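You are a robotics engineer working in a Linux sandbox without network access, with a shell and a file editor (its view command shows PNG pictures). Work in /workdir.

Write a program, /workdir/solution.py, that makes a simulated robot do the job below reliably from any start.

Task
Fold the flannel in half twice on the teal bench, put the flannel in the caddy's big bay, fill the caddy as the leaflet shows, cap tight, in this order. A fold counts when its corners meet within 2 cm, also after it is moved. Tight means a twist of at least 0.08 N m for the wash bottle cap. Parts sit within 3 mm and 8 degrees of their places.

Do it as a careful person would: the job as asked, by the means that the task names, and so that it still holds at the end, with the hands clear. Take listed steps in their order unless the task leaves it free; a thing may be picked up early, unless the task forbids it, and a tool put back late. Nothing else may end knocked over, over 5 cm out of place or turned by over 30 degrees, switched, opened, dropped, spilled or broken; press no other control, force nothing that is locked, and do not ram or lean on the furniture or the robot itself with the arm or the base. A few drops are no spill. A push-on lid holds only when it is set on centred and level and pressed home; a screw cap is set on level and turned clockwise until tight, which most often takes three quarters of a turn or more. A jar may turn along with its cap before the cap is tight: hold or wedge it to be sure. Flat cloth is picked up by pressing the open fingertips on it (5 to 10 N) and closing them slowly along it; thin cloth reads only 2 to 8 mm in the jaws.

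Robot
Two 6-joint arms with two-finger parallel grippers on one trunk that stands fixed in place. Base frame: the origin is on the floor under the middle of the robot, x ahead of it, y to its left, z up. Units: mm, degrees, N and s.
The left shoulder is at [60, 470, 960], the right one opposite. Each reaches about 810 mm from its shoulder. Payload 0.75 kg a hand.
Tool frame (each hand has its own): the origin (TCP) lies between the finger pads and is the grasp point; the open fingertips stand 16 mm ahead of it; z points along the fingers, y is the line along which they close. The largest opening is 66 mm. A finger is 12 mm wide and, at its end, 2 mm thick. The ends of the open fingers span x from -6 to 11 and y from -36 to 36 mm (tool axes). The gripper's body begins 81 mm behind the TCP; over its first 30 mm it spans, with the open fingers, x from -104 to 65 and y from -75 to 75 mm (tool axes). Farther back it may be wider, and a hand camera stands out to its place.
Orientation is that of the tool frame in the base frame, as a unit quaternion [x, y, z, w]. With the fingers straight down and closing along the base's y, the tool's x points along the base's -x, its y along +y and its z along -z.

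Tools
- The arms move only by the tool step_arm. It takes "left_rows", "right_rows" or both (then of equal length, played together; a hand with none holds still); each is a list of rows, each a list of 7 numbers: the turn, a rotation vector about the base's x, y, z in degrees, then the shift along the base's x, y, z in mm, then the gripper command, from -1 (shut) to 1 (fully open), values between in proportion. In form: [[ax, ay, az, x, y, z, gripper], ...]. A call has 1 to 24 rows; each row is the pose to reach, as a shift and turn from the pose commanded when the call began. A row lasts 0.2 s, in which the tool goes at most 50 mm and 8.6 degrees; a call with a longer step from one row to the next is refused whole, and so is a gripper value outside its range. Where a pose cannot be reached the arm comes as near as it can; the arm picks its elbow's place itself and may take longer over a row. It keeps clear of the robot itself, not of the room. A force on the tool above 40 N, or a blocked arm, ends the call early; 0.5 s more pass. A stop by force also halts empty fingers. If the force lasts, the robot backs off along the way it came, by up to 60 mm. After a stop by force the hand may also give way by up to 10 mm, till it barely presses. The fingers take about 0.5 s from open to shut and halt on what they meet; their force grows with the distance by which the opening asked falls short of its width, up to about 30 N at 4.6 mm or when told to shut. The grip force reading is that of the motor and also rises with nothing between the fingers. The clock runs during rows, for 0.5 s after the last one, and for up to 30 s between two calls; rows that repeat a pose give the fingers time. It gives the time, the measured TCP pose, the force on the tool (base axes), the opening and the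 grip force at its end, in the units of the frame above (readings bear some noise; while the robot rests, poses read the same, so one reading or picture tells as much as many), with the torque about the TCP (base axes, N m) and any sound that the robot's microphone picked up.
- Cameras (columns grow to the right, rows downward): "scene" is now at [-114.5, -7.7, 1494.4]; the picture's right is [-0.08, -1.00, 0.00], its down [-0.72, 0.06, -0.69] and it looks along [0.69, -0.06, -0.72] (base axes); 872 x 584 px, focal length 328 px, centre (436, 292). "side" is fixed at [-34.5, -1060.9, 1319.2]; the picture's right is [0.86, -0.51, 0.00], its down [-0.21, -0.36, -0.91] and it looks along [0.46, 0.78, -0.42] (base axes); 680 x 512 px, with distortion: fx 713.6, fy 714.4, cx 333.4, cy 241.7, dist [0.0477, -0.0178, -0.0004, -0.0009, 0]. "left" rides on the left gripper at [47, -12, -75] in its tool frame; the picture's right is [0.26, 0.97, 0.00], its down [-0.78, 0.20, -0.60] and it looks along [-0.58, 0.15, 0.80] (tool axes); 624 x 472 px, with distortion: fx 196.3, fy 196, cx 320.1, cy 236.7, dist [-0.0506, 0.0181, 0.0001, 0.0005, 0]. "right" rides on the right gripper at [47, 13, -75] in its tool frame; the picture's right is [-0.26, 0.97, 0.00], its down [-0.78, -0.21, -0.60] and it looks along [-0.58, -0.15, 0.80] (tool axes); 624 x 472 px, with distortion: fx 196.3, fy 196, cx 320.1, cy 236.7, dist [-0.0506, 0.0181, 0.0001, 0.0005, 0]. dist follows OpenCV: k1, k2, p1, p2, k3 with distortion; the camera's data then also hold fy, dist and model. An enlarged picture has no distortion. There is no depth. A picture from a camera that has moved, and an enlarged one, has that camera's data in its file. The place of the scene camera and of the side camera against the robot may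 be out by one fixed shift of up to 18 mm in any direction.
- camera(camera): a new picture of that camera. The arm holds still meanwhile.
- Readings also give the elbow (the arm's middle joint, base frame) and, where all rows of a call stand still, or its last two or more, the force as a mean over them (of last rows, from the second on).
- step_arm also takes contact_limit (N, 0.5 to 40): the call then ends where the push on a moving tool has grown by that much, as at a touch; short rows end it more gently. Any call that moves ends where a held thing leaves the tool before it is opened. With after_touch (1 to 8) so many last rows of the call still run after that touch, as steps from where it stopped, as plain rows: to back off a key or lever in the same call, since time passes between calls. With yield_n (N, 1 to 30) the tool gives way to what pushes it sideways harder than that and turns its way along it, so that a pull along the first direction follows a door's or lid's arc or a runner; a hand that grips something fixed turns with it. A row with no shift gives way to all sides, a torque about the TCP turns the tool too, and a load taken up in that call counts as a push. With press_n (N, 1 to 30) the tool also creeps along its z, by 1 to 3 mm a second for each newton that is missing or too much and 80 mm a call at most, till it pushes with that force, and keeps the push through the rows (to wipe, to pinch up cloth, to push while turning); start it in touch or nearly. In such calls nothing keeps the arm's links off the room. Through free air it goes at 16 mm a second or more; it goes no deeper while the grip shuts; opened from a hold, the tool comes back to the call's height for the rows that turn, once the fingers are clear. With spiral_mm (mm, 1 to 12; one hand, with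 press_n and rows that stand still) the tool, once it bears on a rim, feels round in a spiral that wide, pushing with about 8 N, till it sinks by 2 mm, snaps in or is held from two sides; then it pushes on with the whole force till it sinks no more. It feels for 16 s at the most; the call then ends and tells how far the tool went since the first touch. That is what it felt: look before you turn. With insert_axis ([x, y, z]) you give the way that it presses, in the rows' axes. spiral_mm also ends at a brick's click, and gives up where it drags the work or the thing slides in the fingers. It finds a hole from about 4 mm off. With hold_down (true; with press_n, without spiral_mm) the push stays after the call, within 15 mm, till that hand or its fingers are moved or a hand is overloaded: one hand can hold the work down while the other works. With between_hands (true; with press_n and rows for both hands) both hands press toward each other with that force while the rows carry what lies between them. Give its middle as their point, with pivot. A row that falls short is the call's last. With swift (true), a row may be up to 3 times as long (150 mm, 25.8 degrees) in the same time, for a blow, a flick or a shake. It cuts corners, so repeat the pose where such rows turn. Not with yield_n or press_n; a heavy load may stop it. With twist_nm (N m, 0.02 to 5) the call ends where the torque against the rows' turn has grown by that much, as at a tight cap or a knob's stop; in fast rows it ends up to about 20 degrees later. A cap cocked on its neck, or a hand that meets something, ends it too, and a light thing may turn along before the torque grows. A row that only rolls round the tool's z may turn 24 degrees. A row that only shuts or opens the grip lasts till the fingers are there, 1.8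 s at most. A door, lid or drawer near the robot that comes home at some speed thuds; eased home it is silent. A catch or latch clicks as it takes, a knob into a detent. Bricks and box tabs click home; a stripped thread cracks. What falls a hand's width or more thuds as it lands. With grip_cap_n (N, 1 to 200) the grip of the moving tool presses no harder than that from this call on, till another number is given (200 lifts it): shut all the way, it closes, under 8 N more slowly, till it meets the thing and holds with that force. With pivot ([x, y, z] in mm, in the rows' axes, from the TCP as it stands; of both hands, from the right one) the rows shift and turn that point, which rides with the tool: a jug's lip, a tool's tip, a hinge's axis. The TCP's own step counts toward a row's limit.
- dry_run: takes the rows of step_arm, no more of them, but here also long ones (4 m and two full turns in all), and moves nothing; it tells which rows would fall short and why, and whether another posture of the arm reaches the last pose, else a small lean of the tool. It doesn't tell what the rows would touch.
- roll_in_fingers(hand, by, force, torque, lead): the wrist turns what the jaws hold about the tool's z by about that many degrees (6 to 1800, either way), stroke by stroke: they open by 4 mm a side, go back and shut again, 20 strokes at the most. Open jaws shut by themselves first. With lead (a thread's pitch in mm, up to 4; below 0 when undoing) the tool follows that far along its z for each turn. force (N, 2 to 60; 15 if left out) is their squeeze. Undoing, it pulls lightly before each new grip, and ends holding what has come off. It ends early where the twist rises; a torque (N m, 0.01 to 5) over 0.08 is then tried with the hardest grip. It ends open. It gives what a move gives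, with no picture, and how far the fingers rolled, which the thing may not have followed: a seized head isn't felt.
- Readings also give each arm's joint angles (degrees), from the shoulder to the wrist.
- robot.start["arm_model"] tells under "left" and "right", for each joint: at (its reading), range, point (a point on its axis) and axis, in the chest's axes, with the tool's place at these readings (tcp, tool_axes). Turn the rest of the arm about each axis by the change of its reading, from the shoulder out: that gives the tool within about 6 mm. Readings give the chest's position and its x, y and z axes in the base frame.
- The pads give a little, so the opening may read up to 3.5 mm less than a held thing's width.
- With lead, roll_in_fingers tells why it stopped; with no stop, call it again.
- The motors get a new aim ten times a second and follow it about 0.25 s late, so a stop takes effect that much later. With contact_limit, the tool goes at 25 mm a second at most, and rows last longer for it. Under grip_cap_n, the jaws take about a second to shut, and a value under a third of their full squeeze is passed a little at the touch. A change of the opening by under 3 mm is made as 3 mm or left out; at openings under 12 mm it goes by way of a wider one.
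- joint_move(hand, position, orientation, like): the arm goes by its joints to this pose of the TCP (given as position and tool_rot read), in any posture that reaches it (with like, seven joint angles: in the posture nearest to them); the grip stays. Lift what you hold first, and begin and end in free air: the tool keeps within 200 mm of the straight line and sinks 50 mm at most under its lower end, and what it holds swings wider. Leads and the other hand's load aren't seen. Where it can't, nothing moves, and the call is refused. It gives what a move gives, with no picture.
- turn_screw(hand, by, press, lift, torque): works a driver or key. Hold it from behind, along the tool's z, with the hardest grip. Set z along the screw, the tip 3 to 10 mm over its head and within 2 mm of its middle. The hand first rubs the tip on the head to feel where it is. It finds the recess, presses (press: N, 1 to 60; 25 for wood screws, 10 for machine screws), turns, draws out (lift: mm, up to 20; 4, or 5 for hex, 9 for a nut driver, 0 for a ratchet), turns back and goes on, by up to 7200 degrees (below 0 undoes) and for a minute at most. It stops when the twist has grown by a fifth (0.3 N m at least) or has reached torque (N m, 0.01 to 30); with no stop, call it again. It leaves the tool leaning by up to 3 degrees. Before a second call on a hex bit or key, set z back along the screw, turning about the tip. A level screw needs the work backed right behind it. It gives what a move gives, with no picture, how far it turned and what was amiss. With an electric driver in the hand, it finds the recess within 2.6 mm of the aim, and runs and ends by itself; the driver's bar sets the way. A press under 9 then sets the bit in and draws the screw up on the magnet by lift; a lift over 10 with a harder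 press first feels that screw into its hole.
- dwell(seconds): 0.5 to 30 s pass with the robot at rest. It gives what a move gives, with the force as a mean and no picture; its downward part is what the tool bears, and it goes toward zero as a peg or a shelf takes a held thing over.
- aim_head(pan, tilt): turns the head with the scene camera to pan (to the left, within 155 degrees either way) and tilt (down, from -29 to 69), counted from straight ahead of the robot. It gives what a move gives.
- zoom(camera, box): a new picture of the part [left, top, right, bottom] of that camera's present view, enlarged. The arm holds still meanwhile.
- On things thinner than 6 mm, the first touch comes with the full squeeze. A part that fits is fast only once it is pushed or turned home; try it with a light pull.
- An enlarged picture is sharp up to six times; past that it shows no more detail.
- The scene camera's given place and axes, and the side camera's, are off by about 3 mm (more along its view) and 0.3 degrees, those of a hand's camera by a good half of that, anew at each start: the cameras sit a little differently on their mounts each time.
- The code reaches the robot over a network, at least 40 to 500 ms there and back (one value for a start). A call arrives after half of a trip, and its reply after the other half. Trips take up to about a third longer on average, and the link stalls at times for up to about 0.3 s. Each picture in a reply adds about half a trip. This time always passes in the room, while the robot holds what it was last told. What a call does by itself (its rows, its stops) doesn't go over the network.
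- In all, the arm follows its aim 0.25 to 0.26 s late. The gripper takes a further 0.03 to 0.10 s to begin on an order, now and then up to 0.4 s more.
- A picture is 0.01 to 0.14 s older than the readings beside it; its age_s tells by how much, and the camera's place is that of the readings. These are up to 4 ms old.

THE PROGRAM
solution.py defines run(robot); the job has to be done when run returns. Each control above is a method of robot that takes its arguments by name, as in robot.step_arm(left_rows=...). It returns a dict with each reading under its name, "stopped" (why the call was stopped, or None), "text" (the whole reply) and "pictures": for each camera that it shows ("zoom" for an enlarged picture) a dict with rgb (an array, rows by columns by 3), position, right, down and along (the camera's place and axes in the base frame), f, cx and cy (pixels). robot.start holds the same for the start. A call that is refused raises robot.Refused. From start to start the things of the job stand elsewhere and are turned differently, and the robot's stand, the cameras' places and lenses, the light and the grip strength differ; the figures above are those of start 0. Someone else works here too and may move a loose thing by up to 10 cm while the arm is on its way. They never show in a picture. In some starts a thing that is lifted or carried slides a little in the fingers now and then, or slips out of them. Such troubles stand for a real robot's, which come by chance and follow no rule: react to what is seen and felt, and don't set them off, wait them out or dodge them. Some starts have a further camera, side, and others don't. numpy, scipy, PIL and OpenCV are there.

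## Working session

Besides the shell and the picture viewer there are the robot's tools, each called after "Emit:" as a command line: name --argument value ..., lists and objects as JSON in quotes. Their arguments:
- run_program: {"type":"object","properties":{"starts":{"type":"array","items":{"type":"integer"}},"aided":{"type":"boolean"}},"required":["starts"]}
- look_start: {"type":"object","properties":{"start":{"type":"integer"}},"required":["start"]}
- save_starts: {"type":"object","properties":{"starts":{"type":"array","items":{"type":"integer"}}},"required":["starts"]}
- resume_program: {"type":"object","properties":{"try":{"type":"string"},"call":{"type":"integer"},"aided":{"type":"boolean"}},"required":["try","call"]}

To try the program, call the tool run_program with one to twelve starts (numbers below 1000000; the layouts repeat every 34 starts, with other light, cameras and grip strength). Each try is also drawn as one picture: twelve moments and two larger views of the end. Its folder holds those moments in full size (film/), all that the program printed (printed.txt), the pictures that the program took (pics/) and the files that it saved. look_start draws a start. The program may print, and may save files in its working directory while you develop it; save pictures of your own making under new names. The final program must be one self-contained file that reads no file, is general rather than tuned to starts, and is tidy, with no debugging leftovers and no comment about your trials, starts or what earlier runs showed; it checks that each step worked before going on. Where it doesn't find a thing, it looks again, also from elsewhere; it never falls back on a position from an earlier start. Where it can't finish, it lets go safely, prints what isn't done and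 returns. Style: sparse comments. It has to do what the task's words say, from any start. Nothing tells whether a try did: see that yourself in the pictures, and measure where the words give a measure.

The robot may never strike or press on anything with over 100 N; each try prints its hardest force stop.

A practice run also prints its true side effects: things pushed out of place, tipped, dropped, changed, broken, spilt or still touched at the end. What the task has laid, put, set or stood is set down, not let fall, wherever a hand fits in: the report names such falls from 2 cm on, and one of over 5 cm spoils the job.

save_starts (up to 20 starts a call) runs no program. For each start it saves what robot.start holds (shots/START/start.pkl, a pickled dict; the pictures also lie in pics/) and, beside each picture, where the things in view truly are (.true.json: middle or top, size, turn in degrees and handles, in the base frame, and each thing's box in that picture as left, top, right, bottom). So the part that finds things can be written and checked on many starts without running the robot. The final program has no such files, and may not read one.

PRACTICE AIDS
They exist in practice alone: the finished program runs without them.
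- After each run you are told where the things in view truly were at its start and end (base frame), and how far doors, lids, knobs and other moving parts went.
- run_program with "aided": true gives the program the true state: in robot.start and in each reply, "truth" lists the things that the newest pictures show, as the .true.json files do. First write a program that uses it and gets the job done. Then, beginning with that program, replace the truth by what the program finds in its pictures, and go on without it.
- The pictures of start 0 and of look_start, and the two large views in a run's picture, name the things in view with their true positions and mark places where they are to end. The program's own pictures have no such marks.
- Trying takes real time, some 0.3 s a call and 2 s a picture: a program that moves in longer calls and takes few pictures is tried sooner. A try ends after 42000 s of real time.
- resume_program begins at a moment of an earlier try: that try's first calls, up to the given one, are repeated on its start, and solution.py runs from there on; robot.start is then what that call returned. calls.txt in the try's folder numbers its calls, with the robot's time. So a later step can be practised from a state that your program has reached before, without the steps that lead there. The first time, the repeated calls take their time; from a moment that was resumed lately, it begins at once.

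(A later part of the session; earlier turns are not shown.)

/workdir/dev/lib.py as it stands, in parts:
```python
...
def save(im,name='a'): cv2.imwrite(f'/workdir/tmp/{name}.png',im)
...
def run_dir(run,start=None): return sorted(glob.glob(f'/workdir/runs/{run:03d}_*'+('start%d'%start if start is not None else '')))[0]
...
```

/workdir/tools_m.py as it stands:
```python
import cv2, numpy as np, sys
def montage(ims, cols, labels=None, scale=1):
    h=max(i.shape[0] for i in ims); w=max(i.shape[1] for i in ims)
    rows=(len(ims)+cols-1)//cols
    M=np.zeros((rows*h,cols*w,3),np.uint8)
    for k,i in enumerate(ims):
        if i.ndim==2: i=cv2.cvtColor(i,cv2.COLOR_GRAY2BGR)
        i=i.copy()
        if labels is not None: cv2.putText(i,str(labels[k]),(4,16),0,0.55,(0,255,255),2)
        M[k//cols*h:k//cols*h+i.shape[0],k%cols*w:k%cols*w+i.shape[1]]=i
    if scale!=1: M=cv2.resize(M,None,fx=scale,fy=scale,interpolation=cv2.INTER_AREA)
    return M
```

View /workdir/runs/184_start1025/film.png

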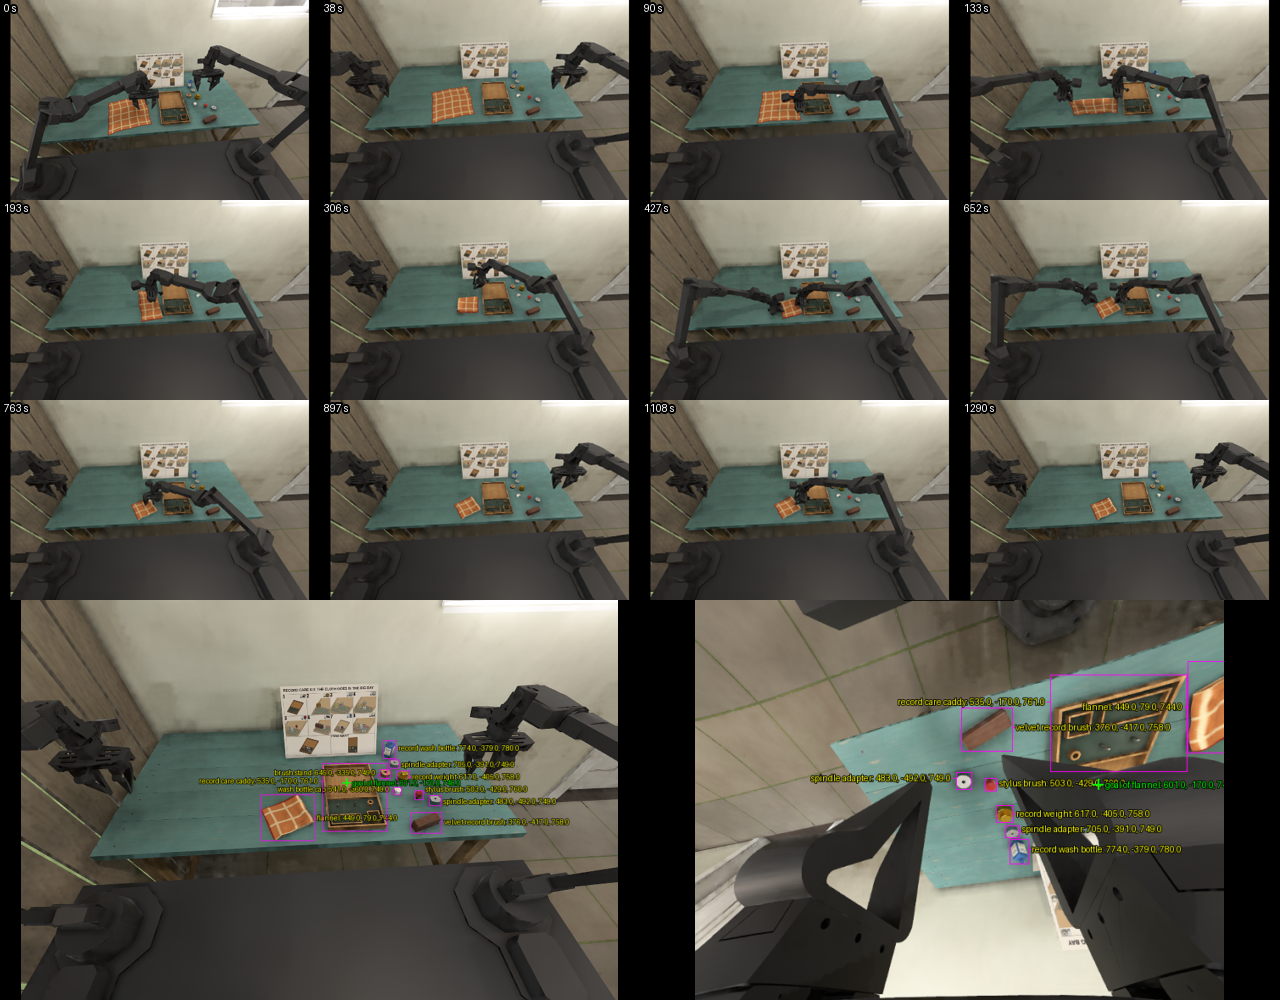

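```bash
cd /workdir; cat > dev/zs.py <<'E'
# zs.py RUN_start cols width lo hi : scene zooms of a (final build) run
from lib import *
r,s=map(int,sys.argv[1].split('_')); cols,w,lo,hi=map(int,sys.argv[2:6])
d=run_dir(r,s); ims=[];names=[]
for f in sorted(glob.glob(d+'/pics/*_zoom.png')):
    n=int(os.path.basename(f)[:3]); j=json.load(open(f[:-4]+'.json'))
    if lo<=n<=hi and j['position'][2]>1400:
        im=cv2.imread(f); ims.append(cv2.resize(im,(w,int(w*.67)),interpolation=cv2.INTER_AREA)); names.append(str(n))
save(montage(ims,cols,names,1.0)); print(len(ims),names)
E
cd dev; python3 zs.py 184_1025 6 320 0 600; head -5 ../runs/184_start1025/calls.txt; grep -i "stop\|reach" ../runs/184_start1025/calls.txt | head
```

```text
36 ['8', '41', '61', '92', '110', '146', '147', '169', '190', '191', '210', '231', '244', '266', '279', '297', '310', '330', '343', '344', '365', '378', '396', '409', '430', '442', '463', '476', '477', '495', '508', '526', '538', '557', '569', '589']
1 1.0 s joint_move
2 4.9 s step_arm
3 6.0 s joint_move
4 8.4 s step_arm
5 9.9 s aim_head
```

View /workdir/tmp/a.png

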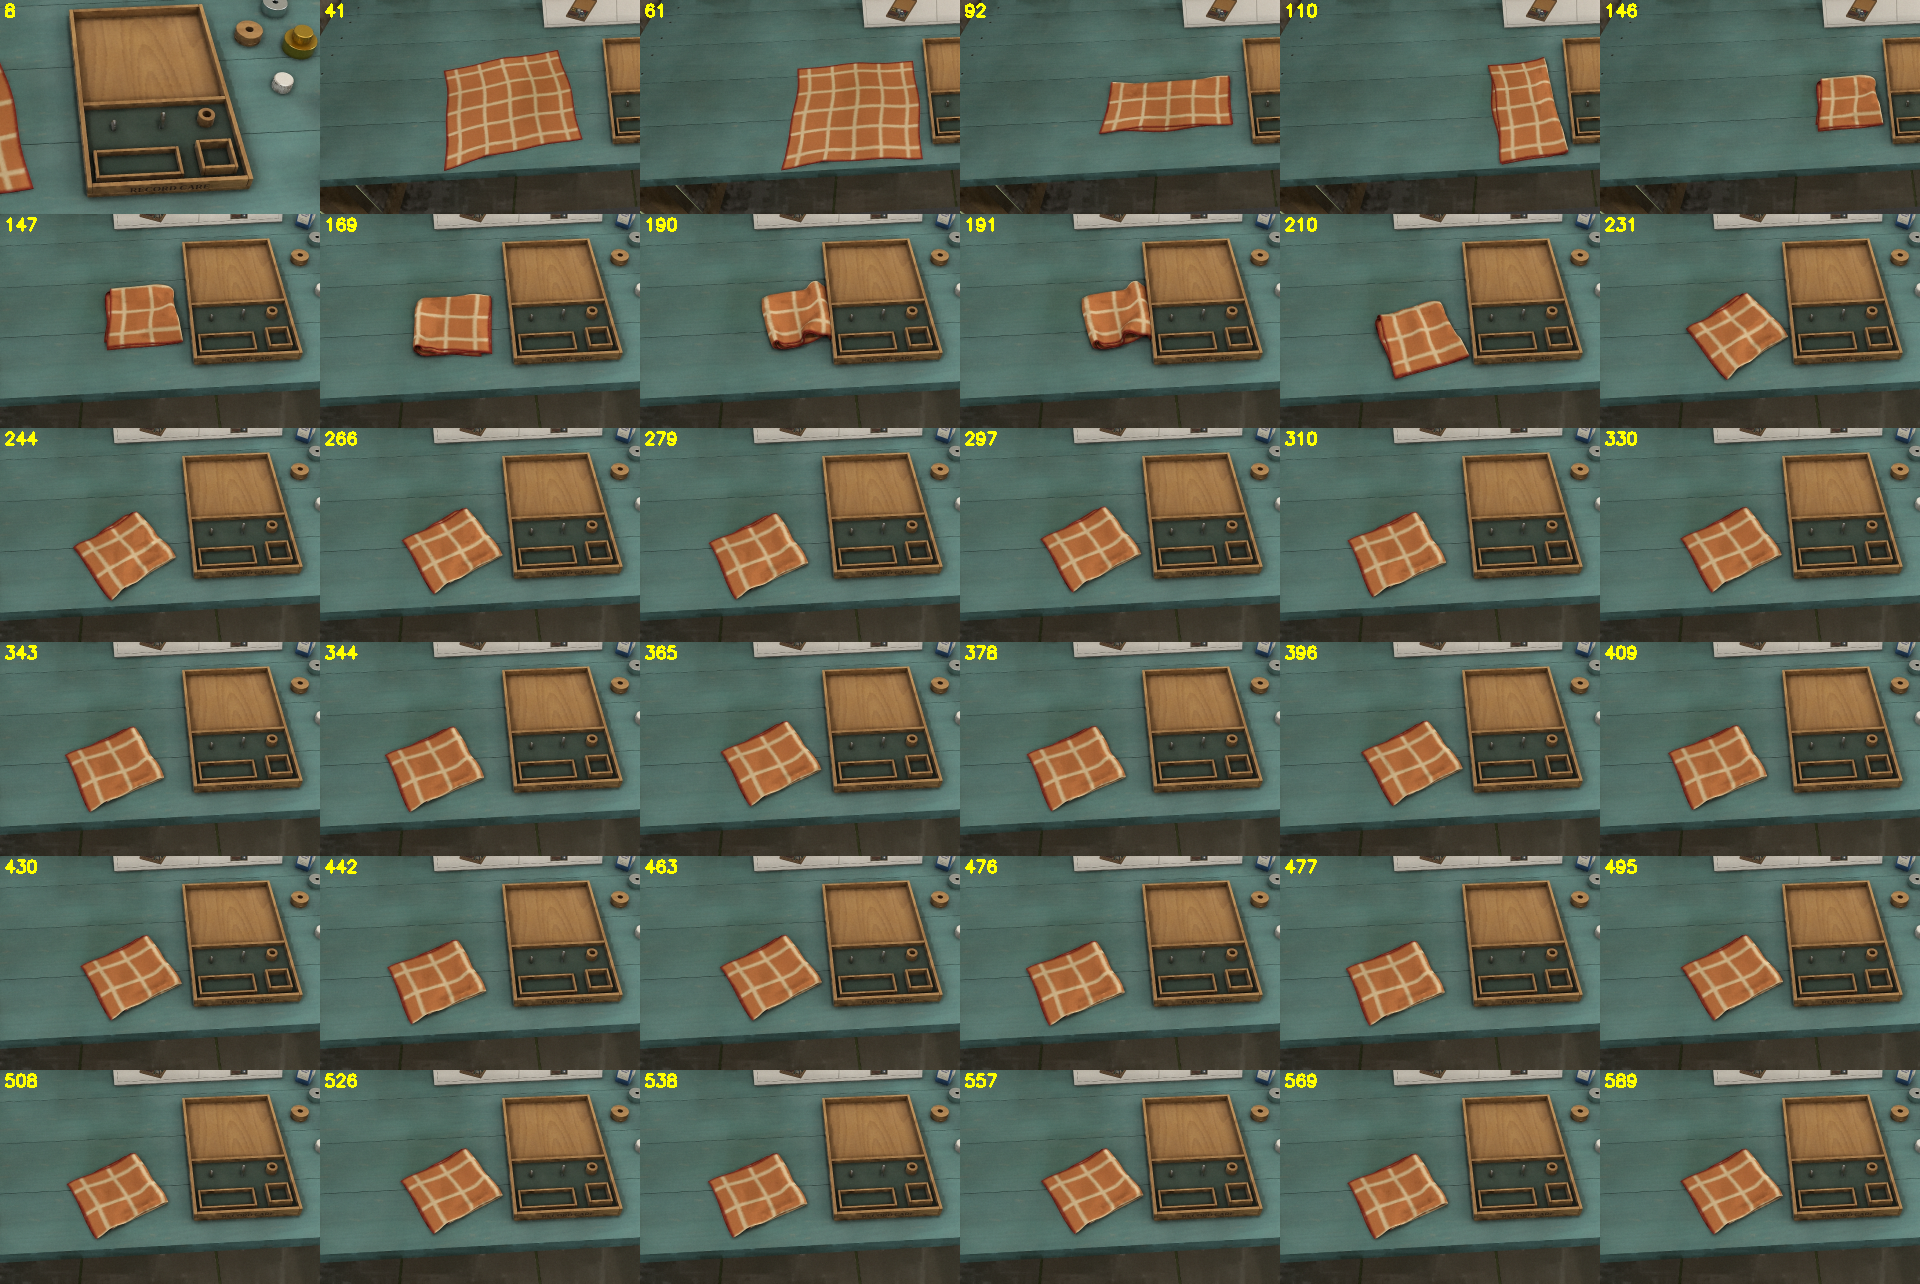

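```bash
cd /workdir/dev; python3 zs.py 184_1042 6 320 140 600; cp ../tmp/a.png ../tmp/b.png;  python3 zs.py 184_1035 4 480 200 400; cp ../tmp/a.png ../tmp/c.png; python3 zs.py 184_1038 4 480 180 400
```

```text
35 ['159', '160', '181', '203', '204', '223', '242', '261', '276', '288', '299', '308', '318', '329', '337', '349', '359', '369', '378', '390', '399', '410', '421', '431', '441', '451', '460', '471', '481', '491', '500', '511', '521', '531', '532']
8 ['208', '209', '228', '248', '263', '272', '282', '283']
4 ['200', '214', '225', '226']
```

View /workdir/tmp/b.png

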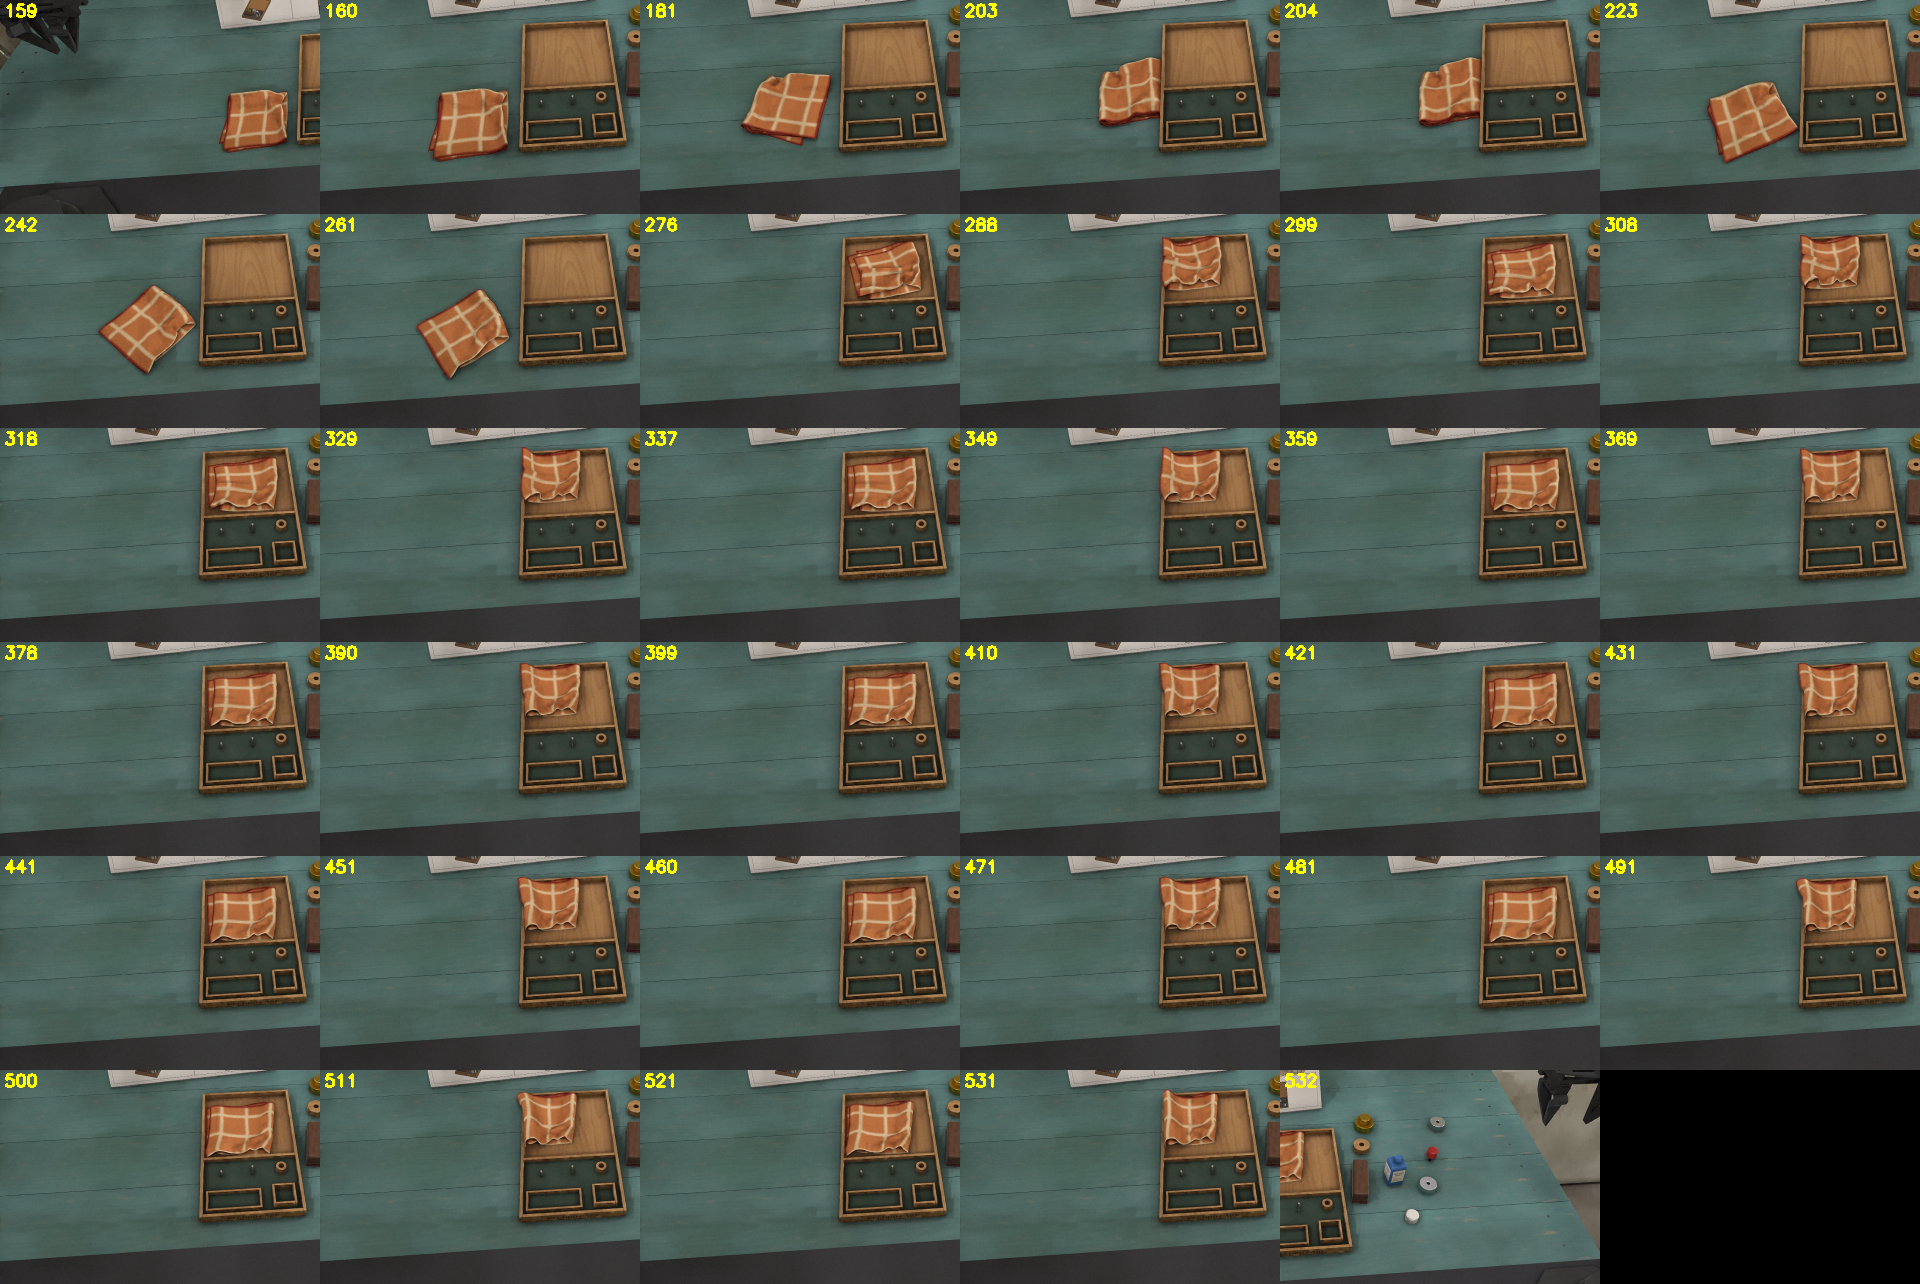

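View /workdir/tmp/c.png

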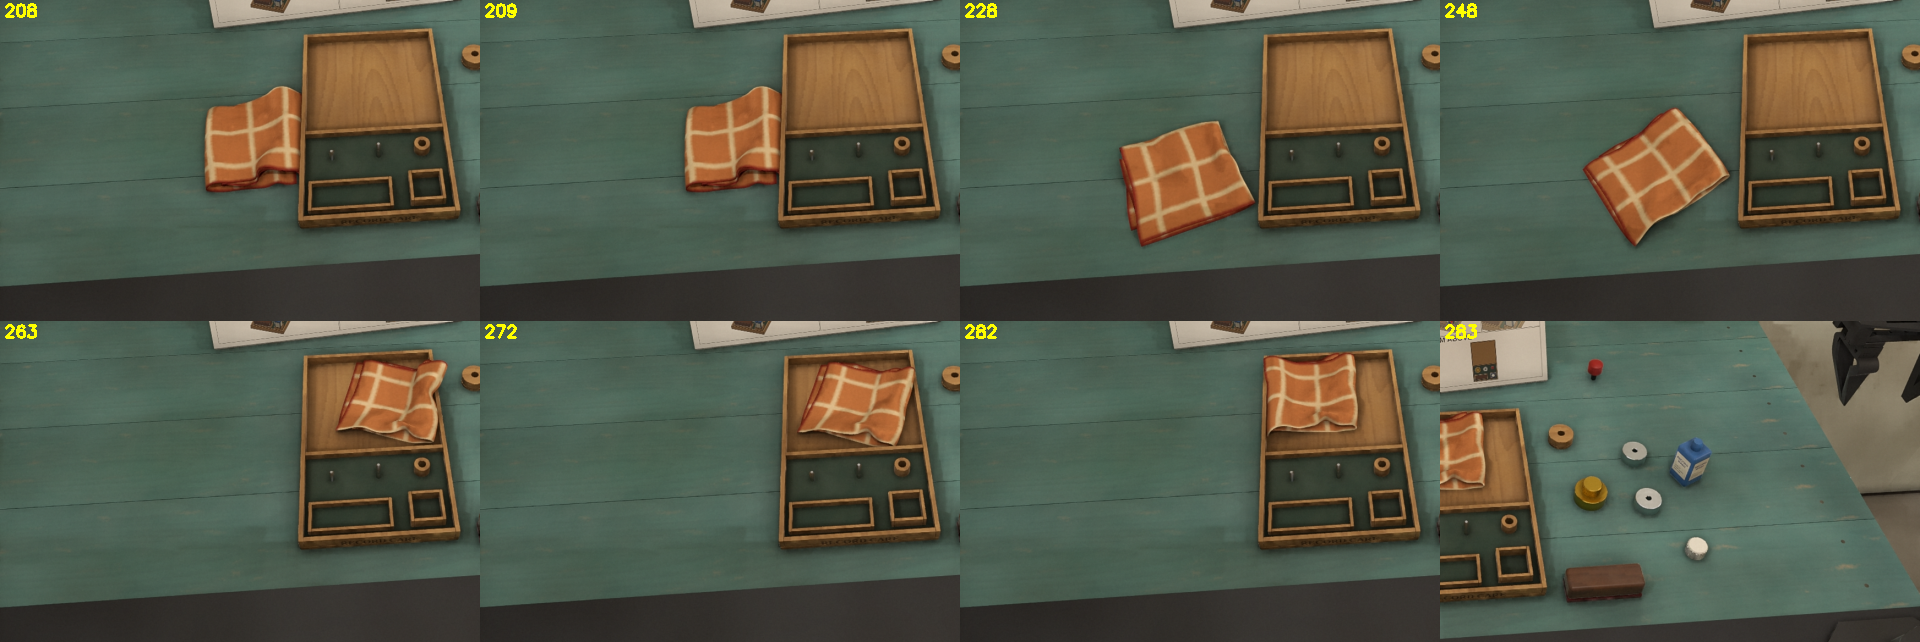

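Emit:
run_program --starts '[1025,1035,1038,1042]' --aided true

```text
start 1025: the program ran to its end; ended at 586 s after 238 calls; force stops 0; side effects: none; picture: runs/185_start1025/film.png
truly, at the start (base frame, mm): flannel middle [511.0, 173.0, 741.0], its own corners [[325.0, 294.0, 741.0], [388.0, -1.0, 741.0], [686.0, 56.0, 741.0], [624.0, 351.0, 743.0]], 100% lying open; teal bench top [670.0, -20.0, 740.0], turned -90.0 degrees; caddy's big bay top [601.0, -170.0, 748.0], turned -90.0 degrees; velvet record brush middle [376.0, -417.0, 758.0], turned 109.0 degrees; record wash bottle middle [774.0, -379.0, 780.0], turned -127.0 degrees; record weight middle [617.0, -405.0, 758.0], turned -59.0 degrees; spindle adapter middle [705.0, -391.0, 749.0], turned -115.0 degrees; spindle adapter middle [483.0, -492.0, 749.0], turned -58.0 degrees; stylus brush middle [503.0, -429.0, 760.0], turned -48.0 degrees; wash bottle cap middle [541.0, -360.0, 749.0], turned -131.0 degrees; record care caddy middle [535.0, -170.0, 761.0], turned -90.0 degrees; brush stand middle [645.0, -335.0, 749.0], turned 180.0 degrees
truly, at the end (base frame, mm): flannel middle [627.0, -134.0, 757.0], its own corners [[692.0, -74.0, 749.0], [693.0, -74.0, 752.0], [693.0, -75.0, 750.0], [687.0, -74.0, 755.0]], 22% lying open; teal bench top [670.0, -20.0, 740.0], turned -90.0 degrees; caddy's big bay top [601.0, -170.0, 748.0], turned -90.0 degrees; velvet record brush middle [376.0, -417.0, 758.0], turned 109.0 degrees; record wash bottle middle [774.0, -379.0, 780.0], turned -127.0 degrees; record weight middle [617.0, -405.0, 758.0], turned -59.0 degrees; spindle adapter middle [705.0, -391.0, 749.0], turned -115.0 degrees; spindle adapter middle [483.0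, -492.0, 749.0], turned -58.0 degrees; stylus brush middle [503.0, -429.0, 760.0], turned -48.0 degrees; wash bottle cap middle [541.0, -360.0, 749.0], turned -131.0 degrees; record care caddy middle [535.0, -170.0, 761.0], turned -90.0 degrees; brush stand middle [645.0, -335.0, 749.0], turned 180.0 degrees

start 1035: the program ran to its end; ended at 587 s after 244 calls; force stops 0; side effects: none; picture: runs/185_start1035/film.png
truly, at the start (base frame, mm): flannel middle [414.0, 344.0, 741.0], its own corners [[254.0, 497.0, 741.0], [261.0, 195.0, 741.0], [565.0, 197.0, 741.0], [557.0, 499.0, 743.0]], 100% lying open; teal bench top [570.0, 130.0, 740.0], turned -90.0 degrees; caddy's big bay top [501.0, -20.0, 748.0], turned -90.0 degrees; velvet record brush middle [275.0, -199.0, 758.0], turned -90.0 degrees; record wash bottle middle [458.0, -365.0, 780.0], turned -154.0 degrees; record weight middle [426.0, -211.0, 758.0], turned -7.0 degrees; spindle adapter middle [407.0, -293.0, 749.0], turned -106.0 degrees; spindle adapter middle [500.0, -294.0, 749.0], turned 142.0 degrees; stylus brush middle [687.0, -267.0, 760.0], turned -93.0 degrees; wash bottle cap middle [323.0, -340.0, 749.0], turned 97.0 degrees; record care caddy middle [435.0, -20.0, 761.0], turned -90.0 degrees; brush stand middle [545.0, -185.0, 749.0], turned 180.0 degrees
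truly, at the end (base frame, mm): flannel middle [520.0, 25.0, 758.0], its own corners [[591.0, 71.0, 750.0], [586.0, 76.0, 752.0], [588.0, 75.0, 749.0], [588.0, 74.0, 749.0]], 23% lying open; teal bench top [570.0, 130.0, 740.0], turned -90.0 degrees; caddy's big bay top [501.0, -20.0, 748.0], turned -90.0 degrees; velvet record brush middle [275.0, -199.0, 758.0], turned -90.0 degrees; record wash bottle middle [458.0, -365.0, 780.0], turned -154.0 degrees; record weight middle [426.0, -211.0, 758.0], turned -7.0 degrees; spindle adapter middle [407.0, -293.0, 749.0], turned -106.0 degrees; spindle adapter middle [500.0, -294.0, 749.0], turned 142.0 degrees; stylus brush middle [687.0, -267.0, 760.0], turned -93.0 degrees; wash bottle cap middle [323.0, -340.0, 749.0], turned 97.0 degrees

start 1038: the program ran to its end; ended at 449 s after 232 calls; force stops 0; side effects: none; picture: runs/185_start1038/film.png
truly, at the start (base frame, mm): flannel middle [422.0, 201.0, 741.0], its own corners [[274.0, 366.0, 741.0], [258.0, 65.0, 741.0], [561.0, 42.0, 741.0], [577.0, 344.0, 743.0]], 100% lying open; teal bench top [570.0, 30.0, 740.0], turned -90.0 degrees; caddy's big bay top [501.0, -120.0, 748.0], turned -90.0 degrees; velvet record brush middle [360.0, -385.0, 758.0], turned 19.0 degrees; record wash bottle middle [697.0, -412.0, 780.0], turned 3.0 degrees; record weight middle [394.0, -280.0, 758.0], turned -38.0 degrees; spindle adapter middle [485.0, -509.0, 749.0], turned -12.0 degrees; spindle adapter middle [555.0, -444.0, 749.0], turned -123.0 degrees; stylus brush middle [543.0, -384.0, 760.0], turned -149.0 degrees; wash bottle cap middle [659.0, -267.0, 749.0], turned -161.0 degrees; record care caddy middle [435.0, -120.0,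 761.0], turned -90.0 degrees; brush stand middle [545.0, -285.0, 749.0], turned 180.0 degrees
truly, at the end (base frame, mm): flannel middle [524.0, -85.0, 757.0], its own corners [[593.0, -45.0, 749.0], [590.0, -24.0, 749.0], [592.0, -26.0, 749.0], [573.0, -28.0, 749.0]], 23% lying open; teal bench top [570.0, 30.0, 740.0], turned -90.0 degrees; caddy's big bay top [501.0, -120.0, 748.0], turned -90.0 degrees; velvet record brush middle [360.0, -385.0, 758.0], turned 19.0 degrees; record wash bottle middle [697.0, -412.0, 780.0], turned 3.0 degrees; record weight middle [394.0, -280.0, 758.0], turned -38.0 degrees; spindle adapter middle [485.0, -509.0, 749.0], turned -12.0 degrees; spindle adapter middle [555.0, -444.0, 749.0], turned -123.0 degrees; stylus brush middle [543.0, -384.0, 760.0], turned -149.0 degrees; wash bottle cap middle [659.0, -267.0, 749.0], turned -161.0 degrees; brush stand middle [545.0, -285.0, 749.0], turned 180.0 degrees

start 1042: the program ran to its end; ended at 577 s after 268 calls; force stops 0; side effects: none; picture: runs/185_start1042/film.png
truly, at the start (base frame, mm): flannel middle [457.0, 353.0, 741.0], its own corners [[275.0, 479.0, 741.0], [329.0, 183.0, 741.0], [629.0, 231.0, 741.0], [575.0, 528.0, 743.0]], 100% lying open; teal bench top [570.0, 130.0, 740.0], turned -90.0 degrees; caddy's big bay top [501.0, -20.0, 748.0], turned -90.0 degrees; velvet record brush middle [435.0, -164.0, 758.0], turned -8.0 degrees; record wash bottle middle [445.0, -243.0, 780.0], turned -81.0 degrees; record weight middle [620.0, -204.0, 758.0], turned 111.0 degrees; spindle adapter middle [417.0, -315.0, 749.0], turned 29.0 degrees; spindle adapter middle [609.0, -391.0, 749.0], turned 157.0 degrees; stylus brush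 middle [498.0, -343.0, 760.0], turned 39.0 degrees; wash bottle cap middle [339.0, -261.0, 749.0], turned 100.0 degrees; brush stand middle [545.0, -185.0, 749.0], turned 180.0 degrees; record care caddy middle [435.0, -20.0, 761.0], turned -90.0 degrees
truly, at the end (base frame, mm): flannel middle [524.0, 21.0, 756.0], its own corners [[593.0, 74.0, 749.0], [592.0, 76.0, 752.0], [583.0, 76.0, 749.0], [586.0, 75.0, 749.0]], 23% lying open; teal bench top [570.0, 130.0, 740.0], turned -90.0 degrees; caddy's big bay top [502.0, -20.0, 748.0], turned -90.0 degrees; velvet record brush middle [435.0, -164.0, 758.0], turned -8.0 degrees; record wash bottle middle [445.0, -243.0, 780.0], turned -81.0 degrees; record weight middle [620.0, -204.0, 758.0], turned 111.0 degrees; spindle adapter middle [417.0, -315.0, 749.0], turned 29.0 degrees; spindle adapter middle [609.0, -391.0, 749.0], turned 157.0 degrees; stylus brush middle [498.0, -343.0, 760.0], turned 39.0 degrees; wash bottle cap middle [339.0, -261.0, 749.0], turned 100.0 degrees
```

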